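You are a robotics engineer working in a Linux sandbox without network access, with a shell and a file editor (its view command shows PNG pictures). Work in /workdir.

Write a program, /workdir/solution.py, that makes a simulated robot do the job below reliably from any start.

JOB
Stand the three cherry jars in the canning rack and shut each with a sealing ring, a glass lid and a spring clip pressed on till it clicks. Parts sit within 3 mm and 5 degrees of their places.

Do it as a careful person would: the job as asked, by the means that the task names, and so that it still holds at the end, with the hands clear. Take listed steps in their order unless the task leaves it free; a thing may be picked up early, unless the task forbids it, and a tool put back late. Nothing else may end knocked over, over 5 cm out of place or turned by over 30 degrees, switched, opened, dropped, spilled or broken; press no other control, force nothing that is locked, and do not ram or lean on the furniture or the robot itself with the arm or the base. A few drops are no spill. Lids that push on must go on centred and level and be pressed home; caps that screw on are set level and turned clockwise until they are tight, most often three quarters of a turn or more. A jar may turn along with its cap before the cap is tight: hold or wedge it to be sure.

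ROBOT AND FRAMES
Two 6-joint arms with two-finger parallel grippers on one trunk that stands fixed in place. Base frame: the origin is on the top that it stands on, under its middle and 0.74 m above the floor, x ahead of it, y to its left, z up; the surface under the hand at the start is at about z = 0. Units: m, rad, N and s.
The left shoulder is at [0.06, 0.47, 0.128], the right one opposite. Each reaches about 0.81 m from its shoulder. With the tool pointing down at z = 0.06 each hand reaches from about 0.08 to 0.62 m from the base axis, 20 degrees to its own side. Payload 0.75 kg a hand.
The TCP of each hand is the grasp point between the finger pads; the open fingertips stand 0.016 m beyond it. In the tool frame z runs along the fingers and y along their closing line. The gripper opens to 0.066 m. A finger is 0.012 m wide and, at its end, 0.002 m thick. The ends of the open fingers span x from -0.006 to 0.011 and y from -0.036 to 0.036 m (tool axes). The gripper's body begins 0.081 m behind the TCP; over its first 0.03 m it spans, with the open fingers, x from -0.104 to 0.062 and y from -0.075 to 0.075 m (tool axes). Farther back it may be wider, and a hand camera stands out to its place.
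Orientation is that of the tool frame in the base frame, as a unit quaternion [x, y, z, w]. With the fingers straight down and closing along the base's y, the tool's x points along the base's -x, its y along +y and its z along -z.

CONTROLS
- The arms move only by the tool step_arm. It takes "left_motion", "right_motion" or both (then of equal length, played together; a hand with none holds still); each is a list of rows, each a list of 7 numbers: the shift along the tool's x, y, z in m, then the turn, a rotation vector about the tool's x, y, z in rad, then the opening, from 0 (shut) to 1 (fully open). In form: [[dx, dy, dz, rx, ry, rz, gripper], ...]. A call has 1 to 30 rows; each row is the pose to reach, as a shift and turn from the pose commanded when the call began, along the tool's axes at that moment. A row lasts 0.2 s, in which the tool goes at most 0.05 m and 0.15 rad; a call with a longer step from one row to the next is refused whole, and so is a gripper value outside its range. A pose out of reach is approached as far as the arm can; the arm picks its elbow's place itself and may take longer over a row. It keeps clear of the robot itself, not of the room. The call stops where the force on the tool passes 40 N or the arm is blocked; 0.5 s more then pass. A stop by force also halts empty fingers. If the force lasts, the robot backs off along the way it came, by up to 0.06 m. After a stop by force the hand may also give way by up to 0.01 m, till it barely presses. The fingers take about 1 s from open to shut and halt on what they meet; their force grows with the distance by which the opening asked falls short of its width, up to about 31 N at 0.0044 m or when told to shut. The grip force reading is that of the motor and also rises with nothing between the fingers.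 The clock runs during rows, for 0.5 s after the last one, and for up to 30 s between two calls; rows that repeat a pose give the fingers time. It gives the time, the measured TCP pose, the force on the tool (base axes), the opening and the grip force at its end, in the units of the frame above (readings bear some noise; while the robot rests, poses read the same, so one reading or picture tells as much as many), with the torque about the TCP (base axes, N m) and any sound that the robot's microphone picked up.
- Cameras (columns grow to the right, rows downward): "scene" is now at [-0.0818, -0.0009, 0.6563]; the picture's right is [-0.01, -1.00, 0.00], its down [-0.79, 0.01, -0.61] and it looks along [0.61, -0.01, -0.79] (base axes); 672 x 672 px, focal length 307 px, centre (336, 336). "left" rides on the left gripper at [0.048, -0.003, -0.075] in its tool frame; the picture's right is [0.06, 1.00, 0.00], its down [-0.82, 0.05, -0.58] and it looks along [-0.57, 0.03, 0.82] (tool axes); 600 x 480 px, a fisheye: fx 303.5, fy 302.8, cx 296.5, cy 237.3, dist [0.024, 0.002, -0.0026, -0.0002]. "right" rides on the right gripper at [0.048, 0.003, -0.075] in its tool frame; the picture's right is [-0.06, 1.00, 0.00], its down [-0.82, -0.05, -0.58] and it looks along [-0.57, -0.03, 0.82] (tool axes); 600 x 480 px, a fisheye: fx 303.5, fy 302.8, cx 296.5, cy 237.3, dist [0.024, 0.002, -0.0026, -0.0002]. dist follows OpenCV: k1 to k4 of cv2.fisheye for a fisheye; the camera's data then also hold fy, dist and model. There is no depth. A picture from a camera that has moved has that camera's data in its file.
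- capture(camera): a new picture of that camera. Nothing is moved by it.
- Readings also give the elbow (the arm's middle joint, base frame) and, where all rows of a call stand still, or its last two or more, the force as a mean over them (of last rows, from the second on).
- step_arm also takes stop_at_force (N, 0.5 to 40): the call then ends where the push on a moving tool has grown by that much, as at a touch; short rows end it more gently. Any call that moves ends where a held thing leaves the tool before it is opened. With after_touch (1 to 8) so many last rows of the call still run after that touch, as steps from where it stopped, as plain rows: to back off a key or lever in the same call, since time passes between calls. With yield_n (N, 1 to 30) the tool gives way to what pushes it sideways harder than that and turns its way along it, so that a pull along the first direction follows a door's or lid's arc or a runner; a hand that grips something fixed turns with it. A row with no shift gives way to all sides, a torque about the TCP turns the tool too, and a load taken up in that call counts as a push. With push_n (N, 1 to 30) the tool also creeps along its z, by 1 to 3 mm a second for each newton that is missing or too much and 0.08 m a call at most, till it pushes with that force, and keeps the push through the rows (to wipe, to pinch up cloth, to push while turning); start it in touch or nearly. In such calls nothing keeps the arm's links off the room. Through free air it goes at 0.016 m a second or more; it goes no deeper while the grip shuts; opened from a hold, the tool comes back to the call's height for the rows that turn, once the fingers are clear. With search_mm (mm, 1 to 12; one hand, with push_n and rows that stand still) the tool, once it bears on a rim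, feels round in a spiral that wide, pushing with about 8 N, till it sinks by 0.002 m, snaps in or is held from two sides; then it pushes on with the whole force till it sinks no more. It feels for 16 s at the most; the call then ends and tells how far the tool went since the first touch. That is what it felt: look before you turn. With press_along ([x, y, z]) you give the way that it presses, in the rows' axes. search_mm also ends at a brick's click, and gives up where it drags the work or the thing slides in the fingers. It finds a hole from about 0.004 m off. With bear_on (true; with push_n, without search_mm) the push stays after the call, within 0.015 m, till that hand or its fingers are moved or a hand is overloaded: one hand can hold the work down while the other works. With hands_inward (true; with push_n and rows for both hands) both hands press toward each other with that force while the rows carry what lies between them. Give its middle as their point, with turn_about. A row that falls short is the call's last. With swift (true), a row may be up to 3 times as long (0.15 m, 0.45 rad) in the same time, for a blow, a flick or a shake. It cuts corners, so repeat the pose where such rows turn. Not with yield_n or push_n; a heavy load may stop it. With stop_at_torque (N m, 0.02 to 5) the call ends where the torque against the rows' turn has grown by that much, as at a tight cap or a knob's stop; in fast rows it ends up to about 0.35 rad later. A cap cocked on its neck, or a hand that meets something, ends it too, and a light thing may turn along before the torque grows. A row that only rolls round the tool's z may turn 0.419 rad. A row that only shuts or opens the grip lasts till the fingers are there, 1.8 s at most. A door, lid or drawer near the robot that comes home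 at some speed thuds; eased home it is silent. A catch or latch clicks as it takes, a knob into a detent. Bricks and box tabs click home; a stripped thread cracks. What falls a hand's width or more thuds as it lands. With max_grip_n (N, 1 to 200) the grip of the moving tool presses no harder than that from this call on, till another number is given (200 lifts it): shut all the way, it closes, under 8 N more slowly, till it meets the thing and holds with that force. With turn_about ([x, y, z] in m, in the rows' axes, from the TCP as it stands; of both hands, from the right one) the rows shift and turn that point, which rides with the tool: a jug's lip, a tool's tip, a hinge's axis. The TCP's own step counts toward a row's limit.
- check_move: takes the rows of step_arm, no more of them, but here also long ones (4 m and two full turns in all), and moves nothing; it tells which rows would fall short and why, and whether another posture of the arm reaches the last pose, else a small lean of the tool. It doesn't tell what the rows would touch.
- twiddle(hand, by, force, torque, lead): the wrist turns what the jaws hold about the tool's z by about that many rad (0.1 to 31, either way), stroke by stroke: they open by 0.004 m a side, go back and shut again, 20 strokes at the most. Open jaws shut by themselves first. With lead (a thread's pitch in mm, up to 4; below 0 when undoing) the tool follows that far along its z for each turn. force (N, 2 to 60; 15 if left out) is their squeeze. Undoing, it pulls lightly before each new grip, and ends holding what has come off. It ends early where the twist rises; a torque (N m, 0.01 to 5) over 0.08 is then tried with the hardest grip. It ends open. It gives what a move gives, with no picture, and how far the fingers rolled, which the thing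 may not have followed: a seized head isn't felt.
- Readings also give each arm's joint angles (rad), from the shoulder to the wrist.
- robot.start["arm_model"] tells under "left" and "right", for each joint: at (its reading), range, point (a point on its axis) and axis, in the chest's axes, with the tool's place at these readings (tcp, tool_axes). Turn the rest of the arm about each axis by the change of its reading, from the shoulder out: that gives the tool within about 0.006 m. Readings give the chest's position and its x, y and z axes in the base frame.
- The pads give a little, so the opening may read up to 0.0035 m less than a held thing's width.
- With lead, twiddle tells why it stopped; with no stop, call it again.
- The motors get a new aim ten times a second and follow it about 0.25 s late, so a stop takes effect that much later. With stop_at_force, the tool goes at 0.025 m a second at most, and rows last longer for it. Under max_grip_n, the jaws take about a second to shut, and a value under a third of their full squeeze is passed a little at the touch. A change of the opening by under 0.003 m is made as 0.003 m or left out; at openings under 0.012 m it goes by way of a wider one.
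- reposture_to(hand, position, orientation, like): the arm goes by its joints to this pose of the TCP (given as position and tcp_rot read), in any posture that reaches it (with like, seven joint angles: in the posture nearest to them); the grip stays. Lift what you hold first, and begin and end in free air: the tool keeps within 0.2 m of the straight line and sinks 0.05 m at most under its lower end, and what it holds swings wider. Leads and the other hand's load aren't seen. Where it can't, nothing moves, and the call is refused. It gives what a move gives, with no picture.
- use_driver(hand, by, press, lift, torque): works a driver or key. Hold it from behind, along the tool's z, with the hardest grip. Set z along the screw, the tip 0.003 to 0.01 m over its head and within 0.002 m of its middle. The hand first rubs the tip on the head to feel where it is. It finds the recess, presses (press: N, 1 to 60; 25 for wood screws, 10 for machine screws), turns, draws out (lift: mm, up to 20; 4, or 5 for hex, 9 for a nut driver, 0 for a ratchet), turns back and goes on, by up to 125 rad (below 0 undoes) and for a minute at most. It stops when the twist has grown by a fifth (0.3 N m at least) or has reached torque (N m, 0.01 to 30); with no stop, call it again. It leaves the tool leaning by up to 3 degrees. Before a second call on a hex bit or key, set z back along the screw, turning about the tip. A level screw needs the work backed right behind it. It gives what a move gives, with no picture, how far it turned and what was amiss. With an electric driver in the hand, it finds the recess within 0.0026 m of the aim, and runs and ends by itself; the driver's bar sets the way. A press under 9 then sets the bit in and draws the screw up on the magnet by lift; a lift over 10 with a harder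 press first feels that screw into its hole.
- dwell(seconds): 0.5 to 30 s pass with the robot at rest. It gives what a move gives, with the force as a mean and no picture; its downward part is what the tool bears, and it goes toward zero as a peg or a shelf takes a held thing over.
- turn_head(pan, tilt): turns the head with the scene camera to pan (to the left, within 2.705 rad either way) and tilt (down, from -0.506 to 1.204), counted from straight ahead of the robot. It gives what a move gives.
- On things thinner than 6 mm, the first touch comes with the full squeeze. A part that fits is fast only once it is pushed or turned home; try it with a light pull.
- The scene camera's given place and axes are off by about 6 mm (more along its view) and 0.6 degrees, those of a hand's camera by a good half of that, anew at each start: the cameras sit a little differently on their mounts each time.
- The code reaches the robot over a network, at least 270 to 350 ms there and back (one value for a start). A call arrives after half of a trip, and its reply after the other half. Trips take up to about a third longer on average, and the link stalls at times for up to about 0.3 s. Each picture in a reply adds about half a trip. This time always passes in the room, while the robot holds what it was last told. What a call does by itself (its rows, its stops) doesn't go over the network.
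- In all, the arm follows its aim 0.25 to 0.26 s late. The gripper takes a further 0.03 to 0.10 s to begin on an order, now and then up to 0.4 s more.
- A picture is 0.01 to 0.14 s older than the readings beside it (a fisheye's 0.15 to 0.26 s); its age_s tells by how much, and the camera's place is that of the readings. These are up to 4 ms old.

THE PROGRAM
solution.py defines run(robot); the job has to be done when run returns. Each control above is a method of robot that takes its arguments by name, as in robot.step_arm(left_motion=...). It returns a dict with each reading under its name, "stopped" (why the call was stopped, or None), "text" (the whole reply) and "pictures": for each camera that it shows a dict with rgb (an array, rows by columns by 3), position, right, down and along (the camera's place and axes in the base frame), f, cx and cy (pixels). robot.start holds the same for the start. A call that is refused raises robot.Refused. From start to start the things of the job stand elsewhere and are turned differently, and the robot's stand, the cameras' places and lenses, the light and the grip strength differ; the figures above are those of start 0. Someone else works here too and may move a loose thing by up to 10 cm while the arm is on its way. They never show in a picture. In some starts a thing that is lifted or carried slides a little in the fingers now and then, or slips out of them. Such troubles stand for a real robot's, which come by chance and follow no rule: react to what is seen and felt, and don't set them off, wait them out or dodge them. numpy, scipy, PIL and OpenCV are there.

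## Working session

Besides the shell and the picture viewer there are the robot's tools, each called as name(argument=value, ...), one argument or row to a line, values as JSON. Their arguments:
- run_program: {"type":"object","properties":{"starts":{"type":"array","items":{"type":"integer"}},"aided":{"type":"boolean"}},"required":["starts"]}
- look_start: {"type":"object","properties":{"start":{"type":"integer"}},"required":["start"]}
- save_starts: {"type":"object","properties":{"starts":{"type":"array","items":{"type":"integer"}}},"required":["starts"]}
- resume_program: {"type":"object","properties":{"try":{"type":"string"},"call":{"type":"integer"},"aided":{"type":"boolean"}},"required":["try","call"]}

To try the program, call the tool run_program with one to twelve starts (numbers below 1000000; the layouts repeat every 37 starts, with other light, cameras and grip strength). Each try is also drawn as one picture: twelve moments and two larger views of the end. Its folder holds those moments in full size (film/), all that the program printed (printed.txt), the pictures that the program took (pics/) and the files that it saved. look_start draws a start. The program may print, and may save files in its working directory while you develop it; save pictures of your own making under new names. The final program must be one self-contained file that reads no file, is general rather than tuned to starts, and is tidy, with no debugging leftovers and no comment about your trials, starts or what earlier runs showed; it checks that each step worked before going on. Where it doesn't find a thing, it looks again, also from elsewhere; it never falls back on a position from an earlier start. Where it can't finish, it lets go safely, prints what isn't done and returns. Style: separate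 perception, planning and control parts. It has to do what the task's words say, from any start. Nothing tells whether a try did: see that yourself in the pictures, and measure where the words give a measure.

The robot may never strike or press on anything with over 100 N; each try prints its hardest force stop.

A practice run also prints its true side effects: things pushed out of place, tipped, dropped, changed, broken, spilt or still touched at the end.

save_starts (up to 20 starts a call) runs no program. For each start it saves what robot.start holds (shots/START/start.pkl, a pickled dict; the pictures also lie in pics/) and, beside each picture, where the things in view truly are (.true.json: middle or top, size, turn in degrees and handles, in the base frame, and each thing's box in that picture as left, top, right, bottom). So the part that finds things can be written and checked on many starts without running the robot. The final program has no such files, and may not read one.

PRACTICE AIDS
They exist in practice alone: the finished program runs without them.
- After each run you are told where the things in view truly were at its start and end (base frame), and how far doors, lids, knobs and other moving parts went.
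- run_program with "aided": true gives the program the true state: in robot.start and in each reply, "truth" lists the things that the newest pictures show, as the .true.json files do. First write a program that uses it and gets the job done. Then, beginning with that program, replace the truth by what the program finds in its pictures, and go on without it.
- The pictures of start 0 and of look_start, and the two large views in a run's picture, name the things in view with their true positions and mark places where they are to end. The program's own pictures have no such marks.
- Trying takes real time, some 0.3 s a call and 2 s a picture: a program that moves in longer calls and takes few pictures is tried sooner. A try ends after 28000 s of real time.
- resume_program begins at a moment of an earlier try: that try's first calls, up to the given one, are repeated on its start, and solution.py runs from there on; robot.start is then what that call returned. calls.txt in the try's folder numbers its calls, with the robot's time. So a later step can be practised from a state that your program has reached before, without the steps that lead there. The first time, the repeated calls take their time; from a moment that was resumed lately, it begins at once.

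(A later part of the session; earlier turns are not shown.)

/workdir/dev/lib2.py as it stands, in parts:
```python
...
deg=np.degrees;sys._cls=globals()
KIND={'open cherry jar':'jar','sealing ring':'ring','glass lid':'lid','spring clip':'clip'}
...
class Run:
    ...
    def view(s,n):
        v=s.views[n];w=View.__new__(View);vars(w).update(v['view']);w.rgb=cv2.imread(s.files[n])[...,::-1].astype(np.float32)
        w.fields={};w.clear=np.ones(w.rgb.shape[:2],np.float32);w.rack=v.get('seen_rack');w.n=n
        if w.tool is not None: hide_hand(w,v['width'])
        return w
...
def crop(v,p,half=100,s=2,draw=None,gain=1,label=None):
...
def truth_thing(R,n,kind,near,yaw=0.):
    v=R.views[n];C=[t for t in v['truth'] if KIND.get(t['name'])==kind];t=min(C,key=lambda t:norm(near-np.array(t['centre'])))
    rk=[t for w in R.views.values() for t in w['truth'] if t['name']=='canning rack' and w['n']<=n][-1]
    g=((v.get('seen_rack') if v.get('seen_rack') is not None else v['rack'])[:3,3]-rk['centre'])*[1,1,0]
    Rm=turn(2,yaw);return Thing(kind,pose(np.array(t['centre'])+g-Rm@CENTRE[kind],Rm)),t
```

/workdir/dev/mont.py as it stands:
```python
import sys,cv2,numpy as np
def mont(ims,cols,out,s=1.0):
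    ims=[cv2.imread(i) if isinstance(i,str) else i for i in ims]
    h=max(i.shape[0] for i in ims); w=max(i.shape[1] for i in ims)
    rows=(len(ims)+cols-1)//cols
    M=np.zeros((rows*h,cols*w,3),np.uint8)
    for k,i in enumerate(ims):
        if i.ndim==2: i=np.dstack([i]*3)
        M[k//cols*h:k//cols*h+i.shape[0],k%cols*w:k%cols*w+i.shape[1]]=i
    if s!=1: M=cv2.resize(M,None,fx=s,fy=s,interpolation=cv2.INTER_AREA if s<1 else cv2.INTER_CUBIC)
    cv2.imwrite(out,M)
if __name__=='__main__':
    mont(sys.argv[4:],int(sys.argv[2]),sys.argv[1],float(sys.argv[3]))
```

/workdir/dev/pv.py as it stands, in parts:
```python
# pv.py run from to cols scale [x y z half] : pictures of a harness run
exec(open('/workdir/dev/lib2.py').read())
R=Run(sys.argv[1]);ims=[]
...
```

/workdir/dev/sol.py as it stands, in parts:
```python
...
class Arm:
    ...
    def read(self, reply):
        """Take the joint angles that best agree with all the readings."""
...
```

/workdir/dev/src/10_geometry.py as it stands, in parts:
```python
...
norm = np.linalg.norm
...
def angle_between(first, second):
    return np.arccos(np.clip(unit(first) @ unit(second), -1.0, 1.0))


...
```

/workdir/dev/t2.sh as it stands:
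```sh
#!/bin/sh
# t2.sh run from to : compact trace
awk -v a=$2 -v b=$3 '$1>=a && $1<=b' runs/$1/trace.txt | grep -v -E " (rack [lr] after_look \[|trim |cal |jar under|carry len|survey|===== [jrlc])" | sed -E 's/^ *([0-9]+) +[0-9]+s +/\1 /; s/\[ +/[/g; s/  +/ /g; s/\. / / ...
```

View /workdir/v/a.png

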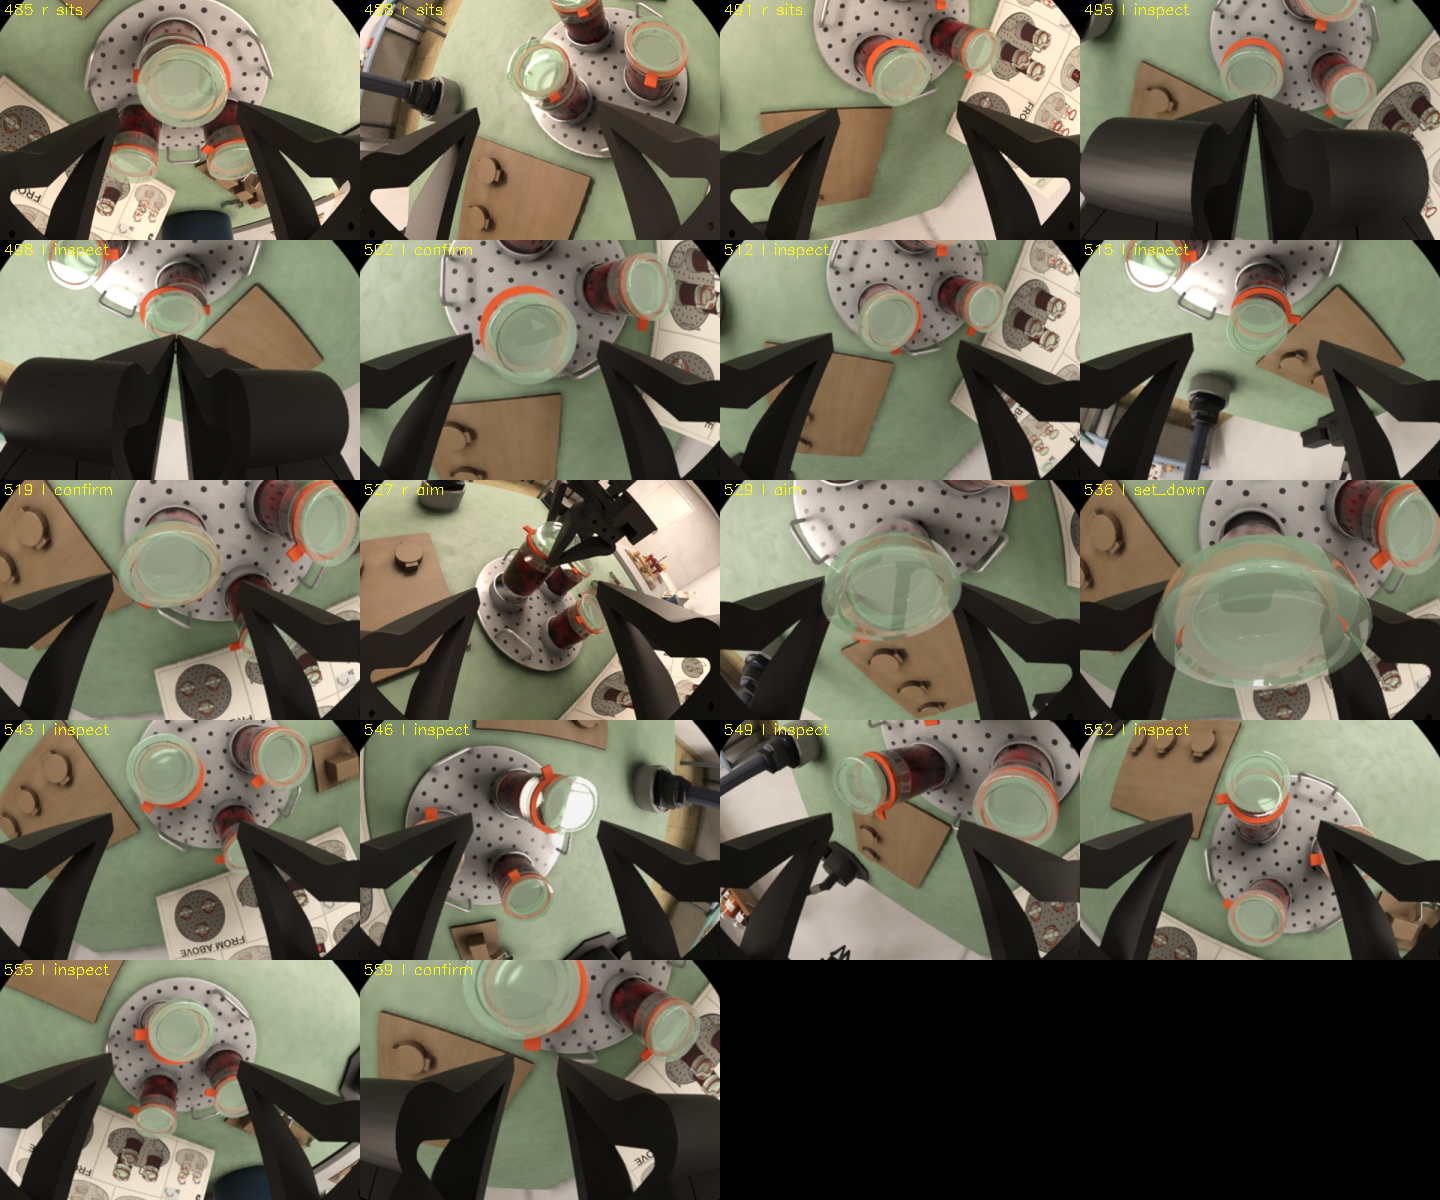

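```bash
cd /workdir; for s in 100 101 109 102 103; do echo "== $s"; n=$(grep "injected" runs/044_start$s/trace.txt | tail -1 | awk '{print $1}'); dev/t2.sh 044_start$s $n $((n+75)) | grep -v "rack [lr]" | head -11; done; grep -c "NOT SEATED lid" runs/03[3-8]_*/trace.txt runs/044*/trace.txt | grep -v ":0" | tr '\n' ' '; cat runs/03[3-8]_*/trace.txt runs/044*/trace.txt | grep -c " SEATED lid"
```

```text
== 100
491 TROUBLE injected drop at [-14 -68]
493 TROUBLE it has fallen
493 SEARCH lid [369 -22.5 109.3]
502 inspect lid r None 0.00 at [314 -13 95] tilt 0 err [-64 10.5 57.4] T(tilt 90 z [7 69])
520 inspect lid r None 0.24 at [571 44 2] tilt 20 err [167 -1 -93.7] T(tilt 0 z [86 105])
529 inspect lid r None 0.20 at [390 -25 53] tilt 4 err [12.2 -1.3 14.8] T(tilt 90 z [7 69])
== 101
587 TROUBLE injected drop at [48 38]
589 TROUBLE it has fallen
589 SEARCH lid [262.8 36.7 108.3]
598 inspect lid r None 0.00 at [240 -12 95] tilt 0 err [-23.4 -51.2 57.4] T(tilt 90 z [6 70])
660 inspect lid l None 0.23 at [244 -38 25] tilt 10 err [-19.9 -77 -12.9] T(tilt 90 z [6 70])
660 TROUBLE no lid is to be found
== 109
436 TROUBLE injected drop at [-64 20]
438 TROUBLE it has fallen
438 SEARCH lid [255.6 15 108.2]
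447 inspect lid r None 0.00 at [294 -22 95] tilt 0 err [39.7 -36.6 57.4] T(tilt 90 z [0 76])
465 inspect lid r None 0.19 at [241 27 54] tilt 21 err [-13.4 11 15.6] T(tilt 90 z [0 76])
== 102
582 !! step_arm thud None
582 TROUBLE injected drop at [8 11]
584 TROUBLE it has fallen
584 SEARCH clip [314.1 111.4 139.9]
593 inspect clip l None 0.00 at [294 158 98] tilt 0 err [-21.1 47.2 67.4] T(tilt 0 z [10 51])
656 inspect clip l None 0.32 at [315 111 30] tilt 1 err [-0.4 -0.2 -1.5] T(tilt 0 z [10 51])
== 103
725 TROUBLE injected drop at [-6 -61]
727 TROUBLE it has fallen
727 SEARCH clip [456.1 -123.4 140.5]
736 inspect clip r None 0.00 at [410 -156 98] tilt 0 err [-72.6 -65.9 67.1] T(tilt 180 z [10 51])
755 inspect clip r None 0.22 at [577 -92 60] tilt 1 err [95.5 -2.5 29.2] T(tilt 180 z [10 51])
runs/034_start39/trace.txt:1 runs/034_start46/trace.txt:4 runs/044_start101/trace.txt:1 runs/044_start110/trace.txt:1 164
```

```bash
cd /workdir/dev; cat > pv2.py <<'E'
# crops round the true place of a fallen thing: pv2.py run:from:to:kind ...
exec(open('/workdir/dev/lib2.py').read())
ims=[];cols=int(sys.argv[1])
for a in sys.argv[2:]:
    r,lo,hi,kind=a.split(':');R=Run('044_start'+r);N=[n for n in R.views if int(lo)<=n<=int(hi)];row=[]
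    for n in N:
        v=R.view(n);rk=R.views[n]['rack'];T=[t for t in R.views[n]['truth'] if KIND.get(t['name'])==kind and norm(np.subtract(t['centre'],rk[:3,3])[:2])<.13 and t['centre'][2]<.07]
        if not T: continue
        rt=[t for w in R.views.values() for t in w['truth'] if t['name']=='canning rack' and w['n']<=n][-1]
        c=np.array(T[0]['centre'])+((v.rack if v.rack is not None else rk)[:3,3]-rt['centre'])*[1,1,0];d=norm(v.eye-c)
        h=303*.055/d;row.append(crop(v,c,h,120/h,label='%s %d d%.0f s%.0f'%(r,n,d*1e3,deg(angle_between(v.eye-c,Z)))))
    ims+=(row+[np.zeros((240,240,3),np.uint8)]*cols)[:cols]
mont(ims,cols,'/workdir/v/a.png')
E
python3 pv2.py 6 100:494:530:lid 101:590:625:lid 109:439:470:lid 102:585:660:clip 103:728:760:clip
```

```text
(no output)
```

View /workdir/v/a.png

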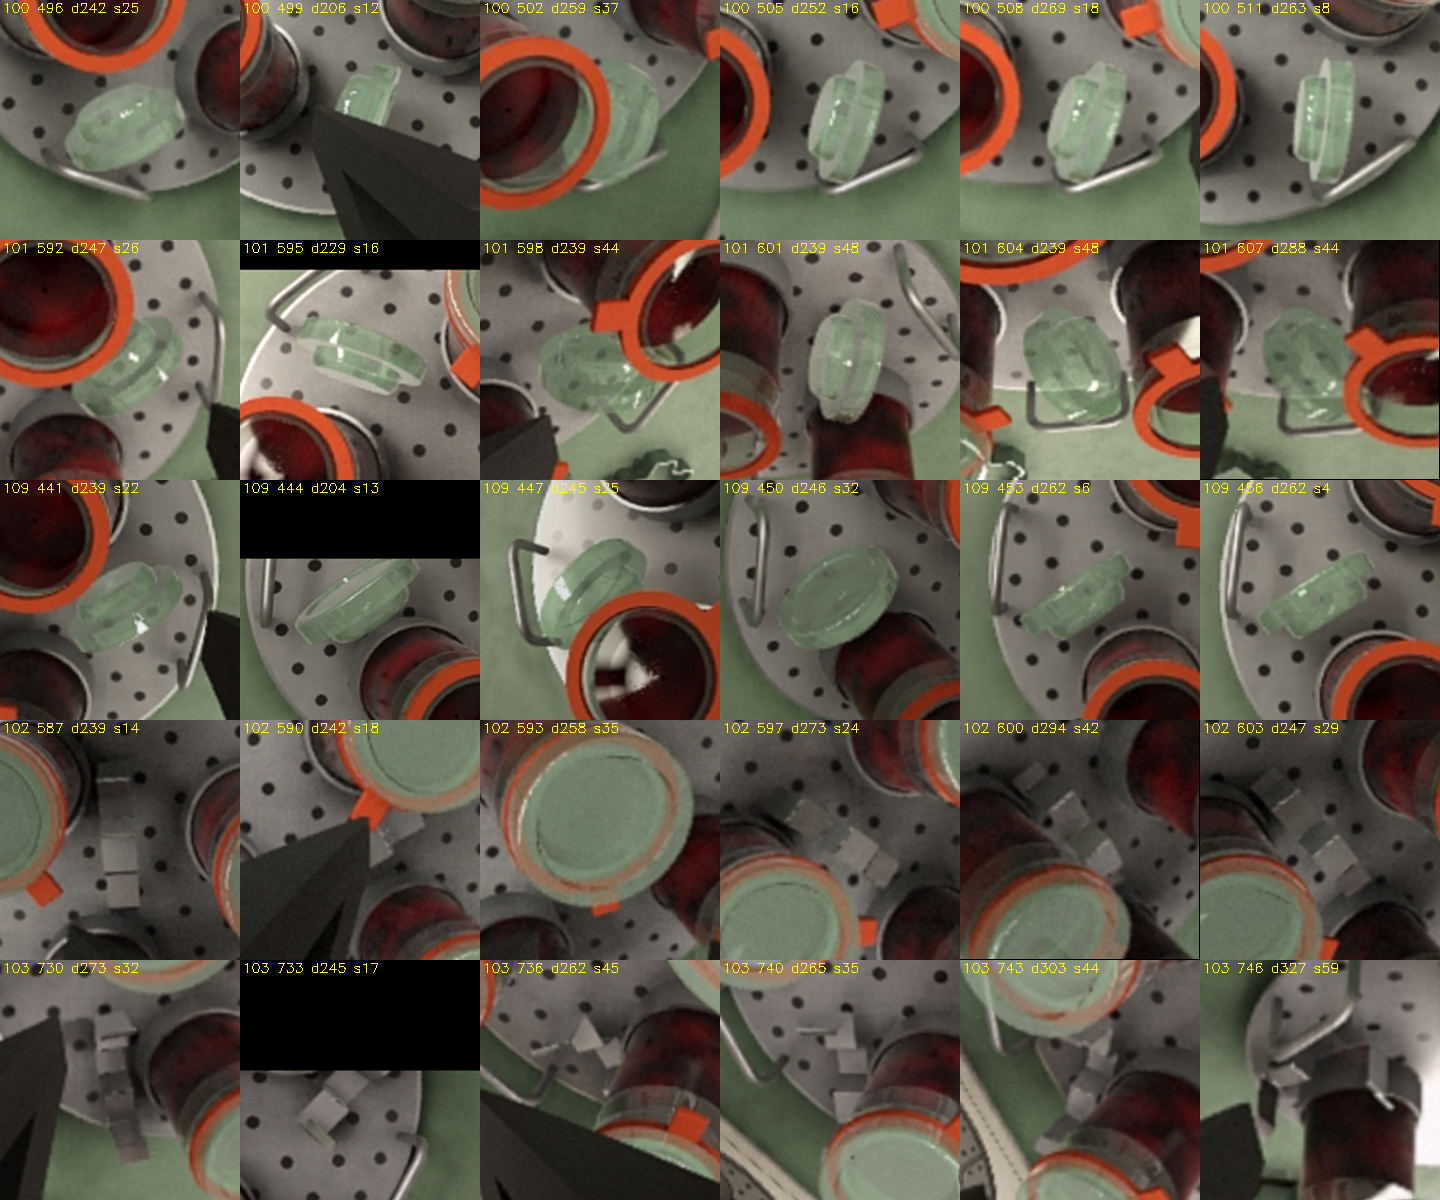

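```bash
cd /workdir; wc -l dev/src/*; cat dev/src/10_geometry* dev/src/20_parts*
```

```text
   317 dev/src/10_geometry.py
    46 dev/src/20_parts.py
   149 dev/src/30_calibration.py
   364 dev/src/40_finding.py
   122 dev/src/45_fallen.py
   318 dev/src/50_planning.py
   390 dev/src/55_handling.py
   253 dev/src/60_control.py
    97 dev/src/70_workcell.py
   247 dev/src/80_scout.py
   315 dev/src/90_job.py
  2618 total
"""Stand three cherry jars in the canning rack and shut each with ring, lid and clip.

Parts of the program: geometry, perception, planning, control and the job itself.
Units are metres, radians and newtons; poses are 4 x 4 matrices in the base frame.
"""
import copy
import itertools
from collections import Counter
from contextlib import suppress
from dataclasses import dataclass
from functools import partial

import cv2
import numpy as np
from scipy import ndimage
from scipy.optimize import least_squares
from scipy.sparse import coo_matrix, csgraph
from scipy.spatial import cKDTree
from scipy.spatial.transform import Rotation

# =====================================================================================
# Geometry
# =====================================================================================

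X, Y, Z = np.eye(3)
SIDES = ("left", "right")
rad = np.radians
inv = np.linalg.inv
norm = np.linalg.norm


class Trouble(Exception):
    """A step that did not work out."""


# Odd pictures or readings can also upset the sums; that, too, only ends the step at hand.
MISHAPS = (Trouble, ArithmeticError, LookupError, ValueError, cv2.error)


def turn(axis, angle):
    """Rotation matrices about the x (0), y (1) or z (2) axis."""
    angle = np.asarray(angle, float)
    i, j = (axis + 1) % 3, (axis + 2) % 3
    matrix = np.zeros(angle.shape + (3, 3))
    matrix[..., axis, axis] = 1.0
    matrix[..., i, i] = matrix[..., j, j] = np.cos(angle)
    matrix[..., j, i] = np.sin(angle)
    matrix[..., i, j] = -matrix[..., j, i]
    return matrix


def from_rotvec(vector):
    return cv2.Rodrigues(np.array(vector, float))[0]


def to_rotvec(matrix):
    return Rotation.from_matrix(matrix[..., :3, :3]).as_rotvec()


def pose(position=(0.0, 0.0, 0.0), rotation=np.eye(3)):
    position = np.asarray(position, float)
    result = np.zeros(position.shape[:-1] + (4, 4))
    result[..., :3, :3], result[..., :3, 3], result[..., 3, 3] = rotation, position, 1.0
    return result


def small_pose(six):
    """The pose for a shift (first three numbers) and a rotation vector (last three)."""
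    return pose(six[:3], from_rotvec(six[3:]))


def flat_pose(x, y, z, yaw):
    return pose((x, y, z), turn(2, yaw))


def shifted(frame, shift):
    return pose(frame[:3, 3] + shift, frame[:3, :3])


def blend(first, second, share):
    rotation = from_rotvec(share * to_rotvec(first[:3, :3].T @ second[:3, :3]))
    return pose(first[:3, 3] + share * (second[:3, 3] - first[:3, 3]), first[:3, :3] @ rotation)


def apply(frame, points):
    return np.asarray(points, float) @ frame[:3, :3].T + frame[:3, 3]


def unit(vector):
    return vector / (norm(vector, axis=-1, keepdims=True) + 1e-12)


def wrap(angle, period=2 * np.pi):
    return (angle + period / 2) % period - period / 2


def bearing(vector):
    return np.arctan2(vector[1], vector[0])


def heading(angle):
    return np.stack([np.cos(angle), np.sin(angle), np.zeros_like(angle)], -1)


def spokes(count):
    """Level unit vectors all the way round."""
    return heading(np.arange(count) * 2 * np.pi / count)


def angle_between(first, second):
    return np.arccos(np.clip(unit(first) @ unit(second), -1.0, 1.0))


def tool_axes(azimuth, lean=0.0):
    """Fingers down with the camera looking towards azimuth, the tips then leant that way."""
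    return turn(2, azimuth) @ turn(1, np.pi - lean)


class Kinematics:
    """The nominal arm: waist, shoulder, elbow and a three-joint wrist."""

    UPPER_ARM = np.array([0.0595, 0.0, 0.3])
    FOREARM = 0.3
    HAND = 0.1997
    JOINTS = [0, 1, 3, 4, 5, 6]
    MASSES = ((1, 0.8), (2, 0.3), (3, 0.45), (5, 0.75))

    def __init__(self, start, side):
        model = start["arm_model"][side]
        self.shoulder = np.round(np.add(start["chest position"], model["point"][1]), 3)
        mirrored = np.sign(model["axis"][0][2])
        self.sign = np.array([mirrored, 1, 1, mirrored, 1, mirrored])
        self.low, self.high = np.array(model["range"])[self.JOINTS].T

    def chain(self, q):
        """Elbow, wrist centre and tool pose for one or many sets of joint angles."""
        q = np.asarray(q, float)
        waist = turn(2, q[..., 0])
        elbow = self.shoulder + waist @ turn(1, q[..., 1]) @ self.UPPER_ARM
        forearm = waist @ turn(1, q[..., 1] + q[..., 2])
        wrist = elbow + self.FOREARM * forearm[..., 2]
        hand = forearm @ turn(2, q[..., 3]) @ turn(1, q[..., 4]) @ turn(2, q[..., 5])
        return elbow, wrist, pose(wrist + self.HAND * hand[..., 2], hand)

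    def forward(self, q):
        return self.chain(q)[2]

    def inverse(self, tool):
        """Joint angles, elbow up and wrist bent down, for one or many poses; NaN if out of reach."""
        x, y, z = np.moveaxis(tool[..., :3, 3] - self.HAND * tool[..., :3, 2] - self.shoulder, -1, 0)
        upper, kink = norm(self.UPPER_ARM), np.arctan2(self.UPPER_ARM[0], self.UPPER_ARM[2])
        cosine = (x * x + y * y + z * z - upper ** 2 - self.FOREARM ** 2) / (2 * upper * self.FOREARM)
        bend = np.arccos(np.where(np.abs(cosine) <= 1, cosine, np.nan))
        waist, elbow = np.arctan2(y, x), bend + kink
        shoulder = np.arctan2(np.hypot(x, y), z) - kink - np.arctan2(
            self.FOREARM * np.sin(bend), upper + self.FOREARM * cosine)
        rest = turn(1, -shoulder - elbow) @ turn(2, -waist) @ tool[..., :3, :3]
        return np.stack([waist, shoulder, elbow, np.arctan2(rest[..., 1, 2], rest[..., 0, 2]),
                         np.arccos(np.clip(rest[..., 2, 2], -1, 1)),
                         np.arctan2(rest[..., 2, 1], -rest[..., 2, 0])], -1)

    def axes(self, q):
        """A point on each joint's axis, and the axes."""
        elbow, wrist, tool = self.chain(q)
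        waist = turn(2, q[0])
        forearm = waist @ turn(1, q[1] + q[2]) @ turn(2, q[3])
        return (np.array([self.shoulder, self.shoulder, elbow, elbow, wrist, wrist]),
                np.array([Z, waist[:, 1], waist[:, 1], forearm[:, 2], forearm[:, 1], tool[:3, 2]]))

    def levers(self, q, point):
        """How each joint moves a point of the hand (6 x 3)."""
        origins, axes = self.axes(q)
        return np.cross(axes, point - origins)

    def gravity(self, q, payload=0.0):
        """The torque that the arm's weight and a payload put on each joint."""
        elbow, wrist, tool = self.chain(q)
        origins, axes = self.axes(q)
        centres = ((self.shoulder + elbow) / 2, elbow + 0.35 * (wrist - elbow),
                   elbow + 0.75 * (wrist - elbow), tool[:3, 3] - 0.12 * tool[:3, 2], tool[:3, 3])
        torque = np.zeros(6)
        for (last, mass), centre in zip(self.MASSES + ((5, payload),), centres):
            torque[:last + 1] -= 9.81 * mass * np.cross(axes, centre - origins)[:last + 1, 2]
        return torque


class ArmModel:
    """The true arm: the nominal one with errors in joint zeros, footing and camera mount."""

    SPREAD = np.array([0.02, 0.012, 0.012, 0.04, 0.03, 0.03]
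                      + [0.004] * 3 + [0.01] * 3 + [0.0025] * 3 + [0.005] * 3)

    def __init__(self, start, side):
        self.nominal = Kinematics(start, side)
        read = pose(start[side + "_position"],
                    Rotation.from_quat(start[side + "_tcp_rot"]).as_matrix())
        self.given_mount = inv(read) @ given_camera(start["pictures"][side])
        self.set_errors(np.zeros(len(self.SPREAD)))

    def set_errors(self, errors):
        self.errors = np.array(errors)
        foot = pose(self.nominal.shoulder)
        self.footing = foot @ small_pose(errors[6:12]) @ inv(foot)
        self.mount = self.given_mount @ small_pose(errors[12:])

    def tool(self, q):
        return self.footing @ self.nominal.forward(q + self.errors[:6])

    def camera(self, q):
        return self.tool(q) @ self.mount

    def joints(self, tool):
        return self.nominal.inverse(inv(self.footing) @ tool) - self.errors[:6]


def given_camera(picture):
    axes = np.array([picture["right"], picture["down"], picture["along"]]).T
    return pose(picture["position"], Rotation.from_matrix(axes).as_matrix())


class View:
    """A picture with its lens, the pose of its camera and, where known, those of tool and rack."""

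    def __init__(self, picture, camera):
        self.rgb = np.asarray(picture["rgb"], np.float32)
        self.camera = camera
        self.centre = np.array([picture["cx"], picture["cy"]], float)
        self.focal = np.array([picture["f"], picture.get("fy", picture["f"])], float)
        self.fisheye = picture.get("dist")
        self.clear = np.ones(self.rgb.shape[:2], np.float32)
        self.fields = {}
        self.tool = self.rack = None

    @property
    def eye(self):
        return self.camera[:3, 3]

    def hide(self, points):
        """Leave out the part of the picture that a body with these corners covers."""
        hull = cv2.convexHull(np.rint(self.project(points)).astype(np.int32))
        cv2.fillConvexPoly(self.clear, hull, 0.0)
        cv2.polylines(self.clear, [hull], True, 0.0, 5)

    def _stretch(self, angle):
        k, square = self.fisheye, angle * angle
        return 1 + square * (k[0] + square * (k[1] + square * (k[2] + square * k[3])))

    def project(self, points, camera=None):
        camera = self.camera if camera is None else camera
        local = (np.asarray(points, float) - camera[:3, 3]) @ camera[:3, :3]
        if self.fisheye is None:
            scale = 1 / np.maximum(local[..., 2], 1e-6)
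        else:
            off_axis = np.hypot(local[..., 0], local[..., 1]) + 1e-12
            angle = np.arctan2(off_axis, local[..., 2])
            scale = angle * self._stretch(np.minimum(angle, 1.5)) / off_axis
        return self.centre + self.focal * local[..., :2] * scale[..., None]

    def rays(self, pixels):
        plane = (np.asarray(pixels, float) - self.centre) / self.focal
        radius = norm(plane, axis=-1, keepdims=True) + 1e-12
        if self.fisheye is None:
            angle = np.arctan(radius)
        else:
            angle = radius
            for _ in range(6):
                angle = radius / self._stretch(angle)
        local = np.concatenate([plane * np.sin(angle) / radius, np.cos(angle)], -1)
        return local @ self.camera[:3, :3].T

    def on_level(self, pixels, height):
        rays = self.rays(pixels)
        return self.eye + rays * ((height - self.eye[2]) / np.minimum(rays[..., 2:], -1e-3))


def sample(image, pixels, outside=0.0):
    """Values of an image at sub-pixel places (an array of at least 1 x 1 x 2)."""
    pixels = np.asarray(pixels, np.float32)
    flat = pixels.reshape(-1, pixels.shape[-2], 2)
    values = cv2.remap(image, flat, None, cv2.INTER_LINEAR, borderValue=(outside,) * 4)
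    return values.reshape(pixels.shape[:-1] + image.shape[2:])


class Plan:
    """A level raster over the table; columns run along x and rows along y."""

    def __init__(self, low, high, step):
        self.low, self.step = np.array(low[:2], float), step
        x, y = (np.arange(a, b, step) for a, b in zip(low[:2], high[:2]))
        self.xy = np.stack(np.meshgrid(x, y), -1)

    @classmethod
    def around(cls, centre, half, step):
        return cls(np.subtract(centre[:2], half), np.add(centre[:2], half), step)

    def points(self, height):
        return np.dstack([self.xy, np.full(self.xy.shape[:2], height)])

    def draw(self, view, image, height):
        """An image of a view as it looks from straight above on the level at this height."""
        return sample(image, view.project(self.points(height)))

    def blur(self, image, size):
        return cv2.GaussianBlur(image, (0, 0), size / self.step)

    def peaks(self, score, apart, least):
        """Places (x, y, score) of the local maxima, best first, to a fraction of a cell."""
        size = 2 * int(apart / self.step) + 1
        top = (score >= cv2.dilate(score, np.ones((size, size), np.uint8))) & (score > least)
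        top[[0, -1]] = top[:, [0, -1]] = False
        row, column = np.nonzero(top)
        here, shifts = score[row, column], []
        for down, across in ((0, 1), (1, 0)):
            before, after = score[row - down, column - across], score[row + down, column + across]
            shifts.append(0.5 * (before - after) / np.minimum(before - 2 * here + after, -1e-9))
        found = np.c_[self.xy[row, column] + self.step * np.transpose(shifts), here]
        return found[np.argsort(-here)]


# Sizes of the things.  Jar, ring and lid have their origin in the middle of the underside,
# the ring with its tab along x.  The clip spans x, with its origin under its shoulders.

RACK_RADIUS = 0.115
PLATE_TOP = 0.01
CUP_TOP, CUP_RADIUS = 0.03, 0.032
CUPS = 0.062 * heading(rad([90, 210, 330])) + PLATE_TOP * Z
HANDLES = rad([30, 150, 270])
HANDLE_OUT, HANDLE_HALF, HANDLE_TOP = 0.105, 0.028, 0.045
HOLES = np.concatenate([0.113 * share * spokes(6 * (k + 1)) + PLATE_TOP * Z
                        for k, share in enumerate((0.16, 0.36, 0.56, 0.74, 0.9))])
BOARD_TOP, PEG_SEAT = 0.008, 0.02
RING_BOARD, CLIP_BOARD = (0.135, 0.105), (0.135, 0.04)
PEGS = np.array([(x, -0.05, 0.0) for x in (-0.09, 0.0, 0.09)])
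BLOCK_HALF, BLOCK_TOP, BLOCK_PITCH = (0.025, 0.013), 0.038, 0.09
POT_RADIUS, POT_HEIGHT, POT_HANDLES = 0.122, 0.17, 0.157
LEAFLET_HALF, LEAFLET_DEPTH, LEAFLET_HEIGHT = 0.21, 0.193, 0.265

JAR_RADIUS, JAR_FLANGE, JAR_HEIGHT = 0.028, 0.082, 0.085
JAR_MASS = 0.2
RING_INNER, RING_OUTER, RING_HEIGHT = 0.0232, 0.0285, 0.003
TAB_END, TAB_HALF = 0.0375, 0.005
LID_RADIUS, LID_PLUG, LID_HEIGHT = 0.028, 0.009, 0.019
CLIP_HALF, CLIP_HUMP, CLIP_STAND = 0.007, 0.014, 0.027
CLIP_SIDE = np.array([[0.008, 0.0134], [0.012, 0.0006], [0.0294, 0.0006], [0.0294, -0.0196],
                      [0.0286, -0.0211], [0.0333, -0.0264]])
CLIP_LINE = np.insert(np.r_[CLIP_SIDE[::-1] * (-1, 1), CLIP_SIDE], 1, 0.0, axis=1)

# How high above the jar's foot each part sits in the end.
SEATS = {"jar": 0.0, "ring": JAR_FLANGE, "lid": JAR_HEIGHT - LID_PLUG,
         "clip": JAR_HEIGHT - LID_PLUG + LID_HEIGHT}


@dataclass(eq=False)
class Thing:
    kind: str
    frame: np.ndarray
    score: float = 0.0
    guessed: bool = False  # whether it is still unsure which way up it lies
    failed: tuple = ()  # the tool's axes in tries at picking it up that came to nothing

    @property
    def position(self):
        return self.frame[:3, 3]
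```

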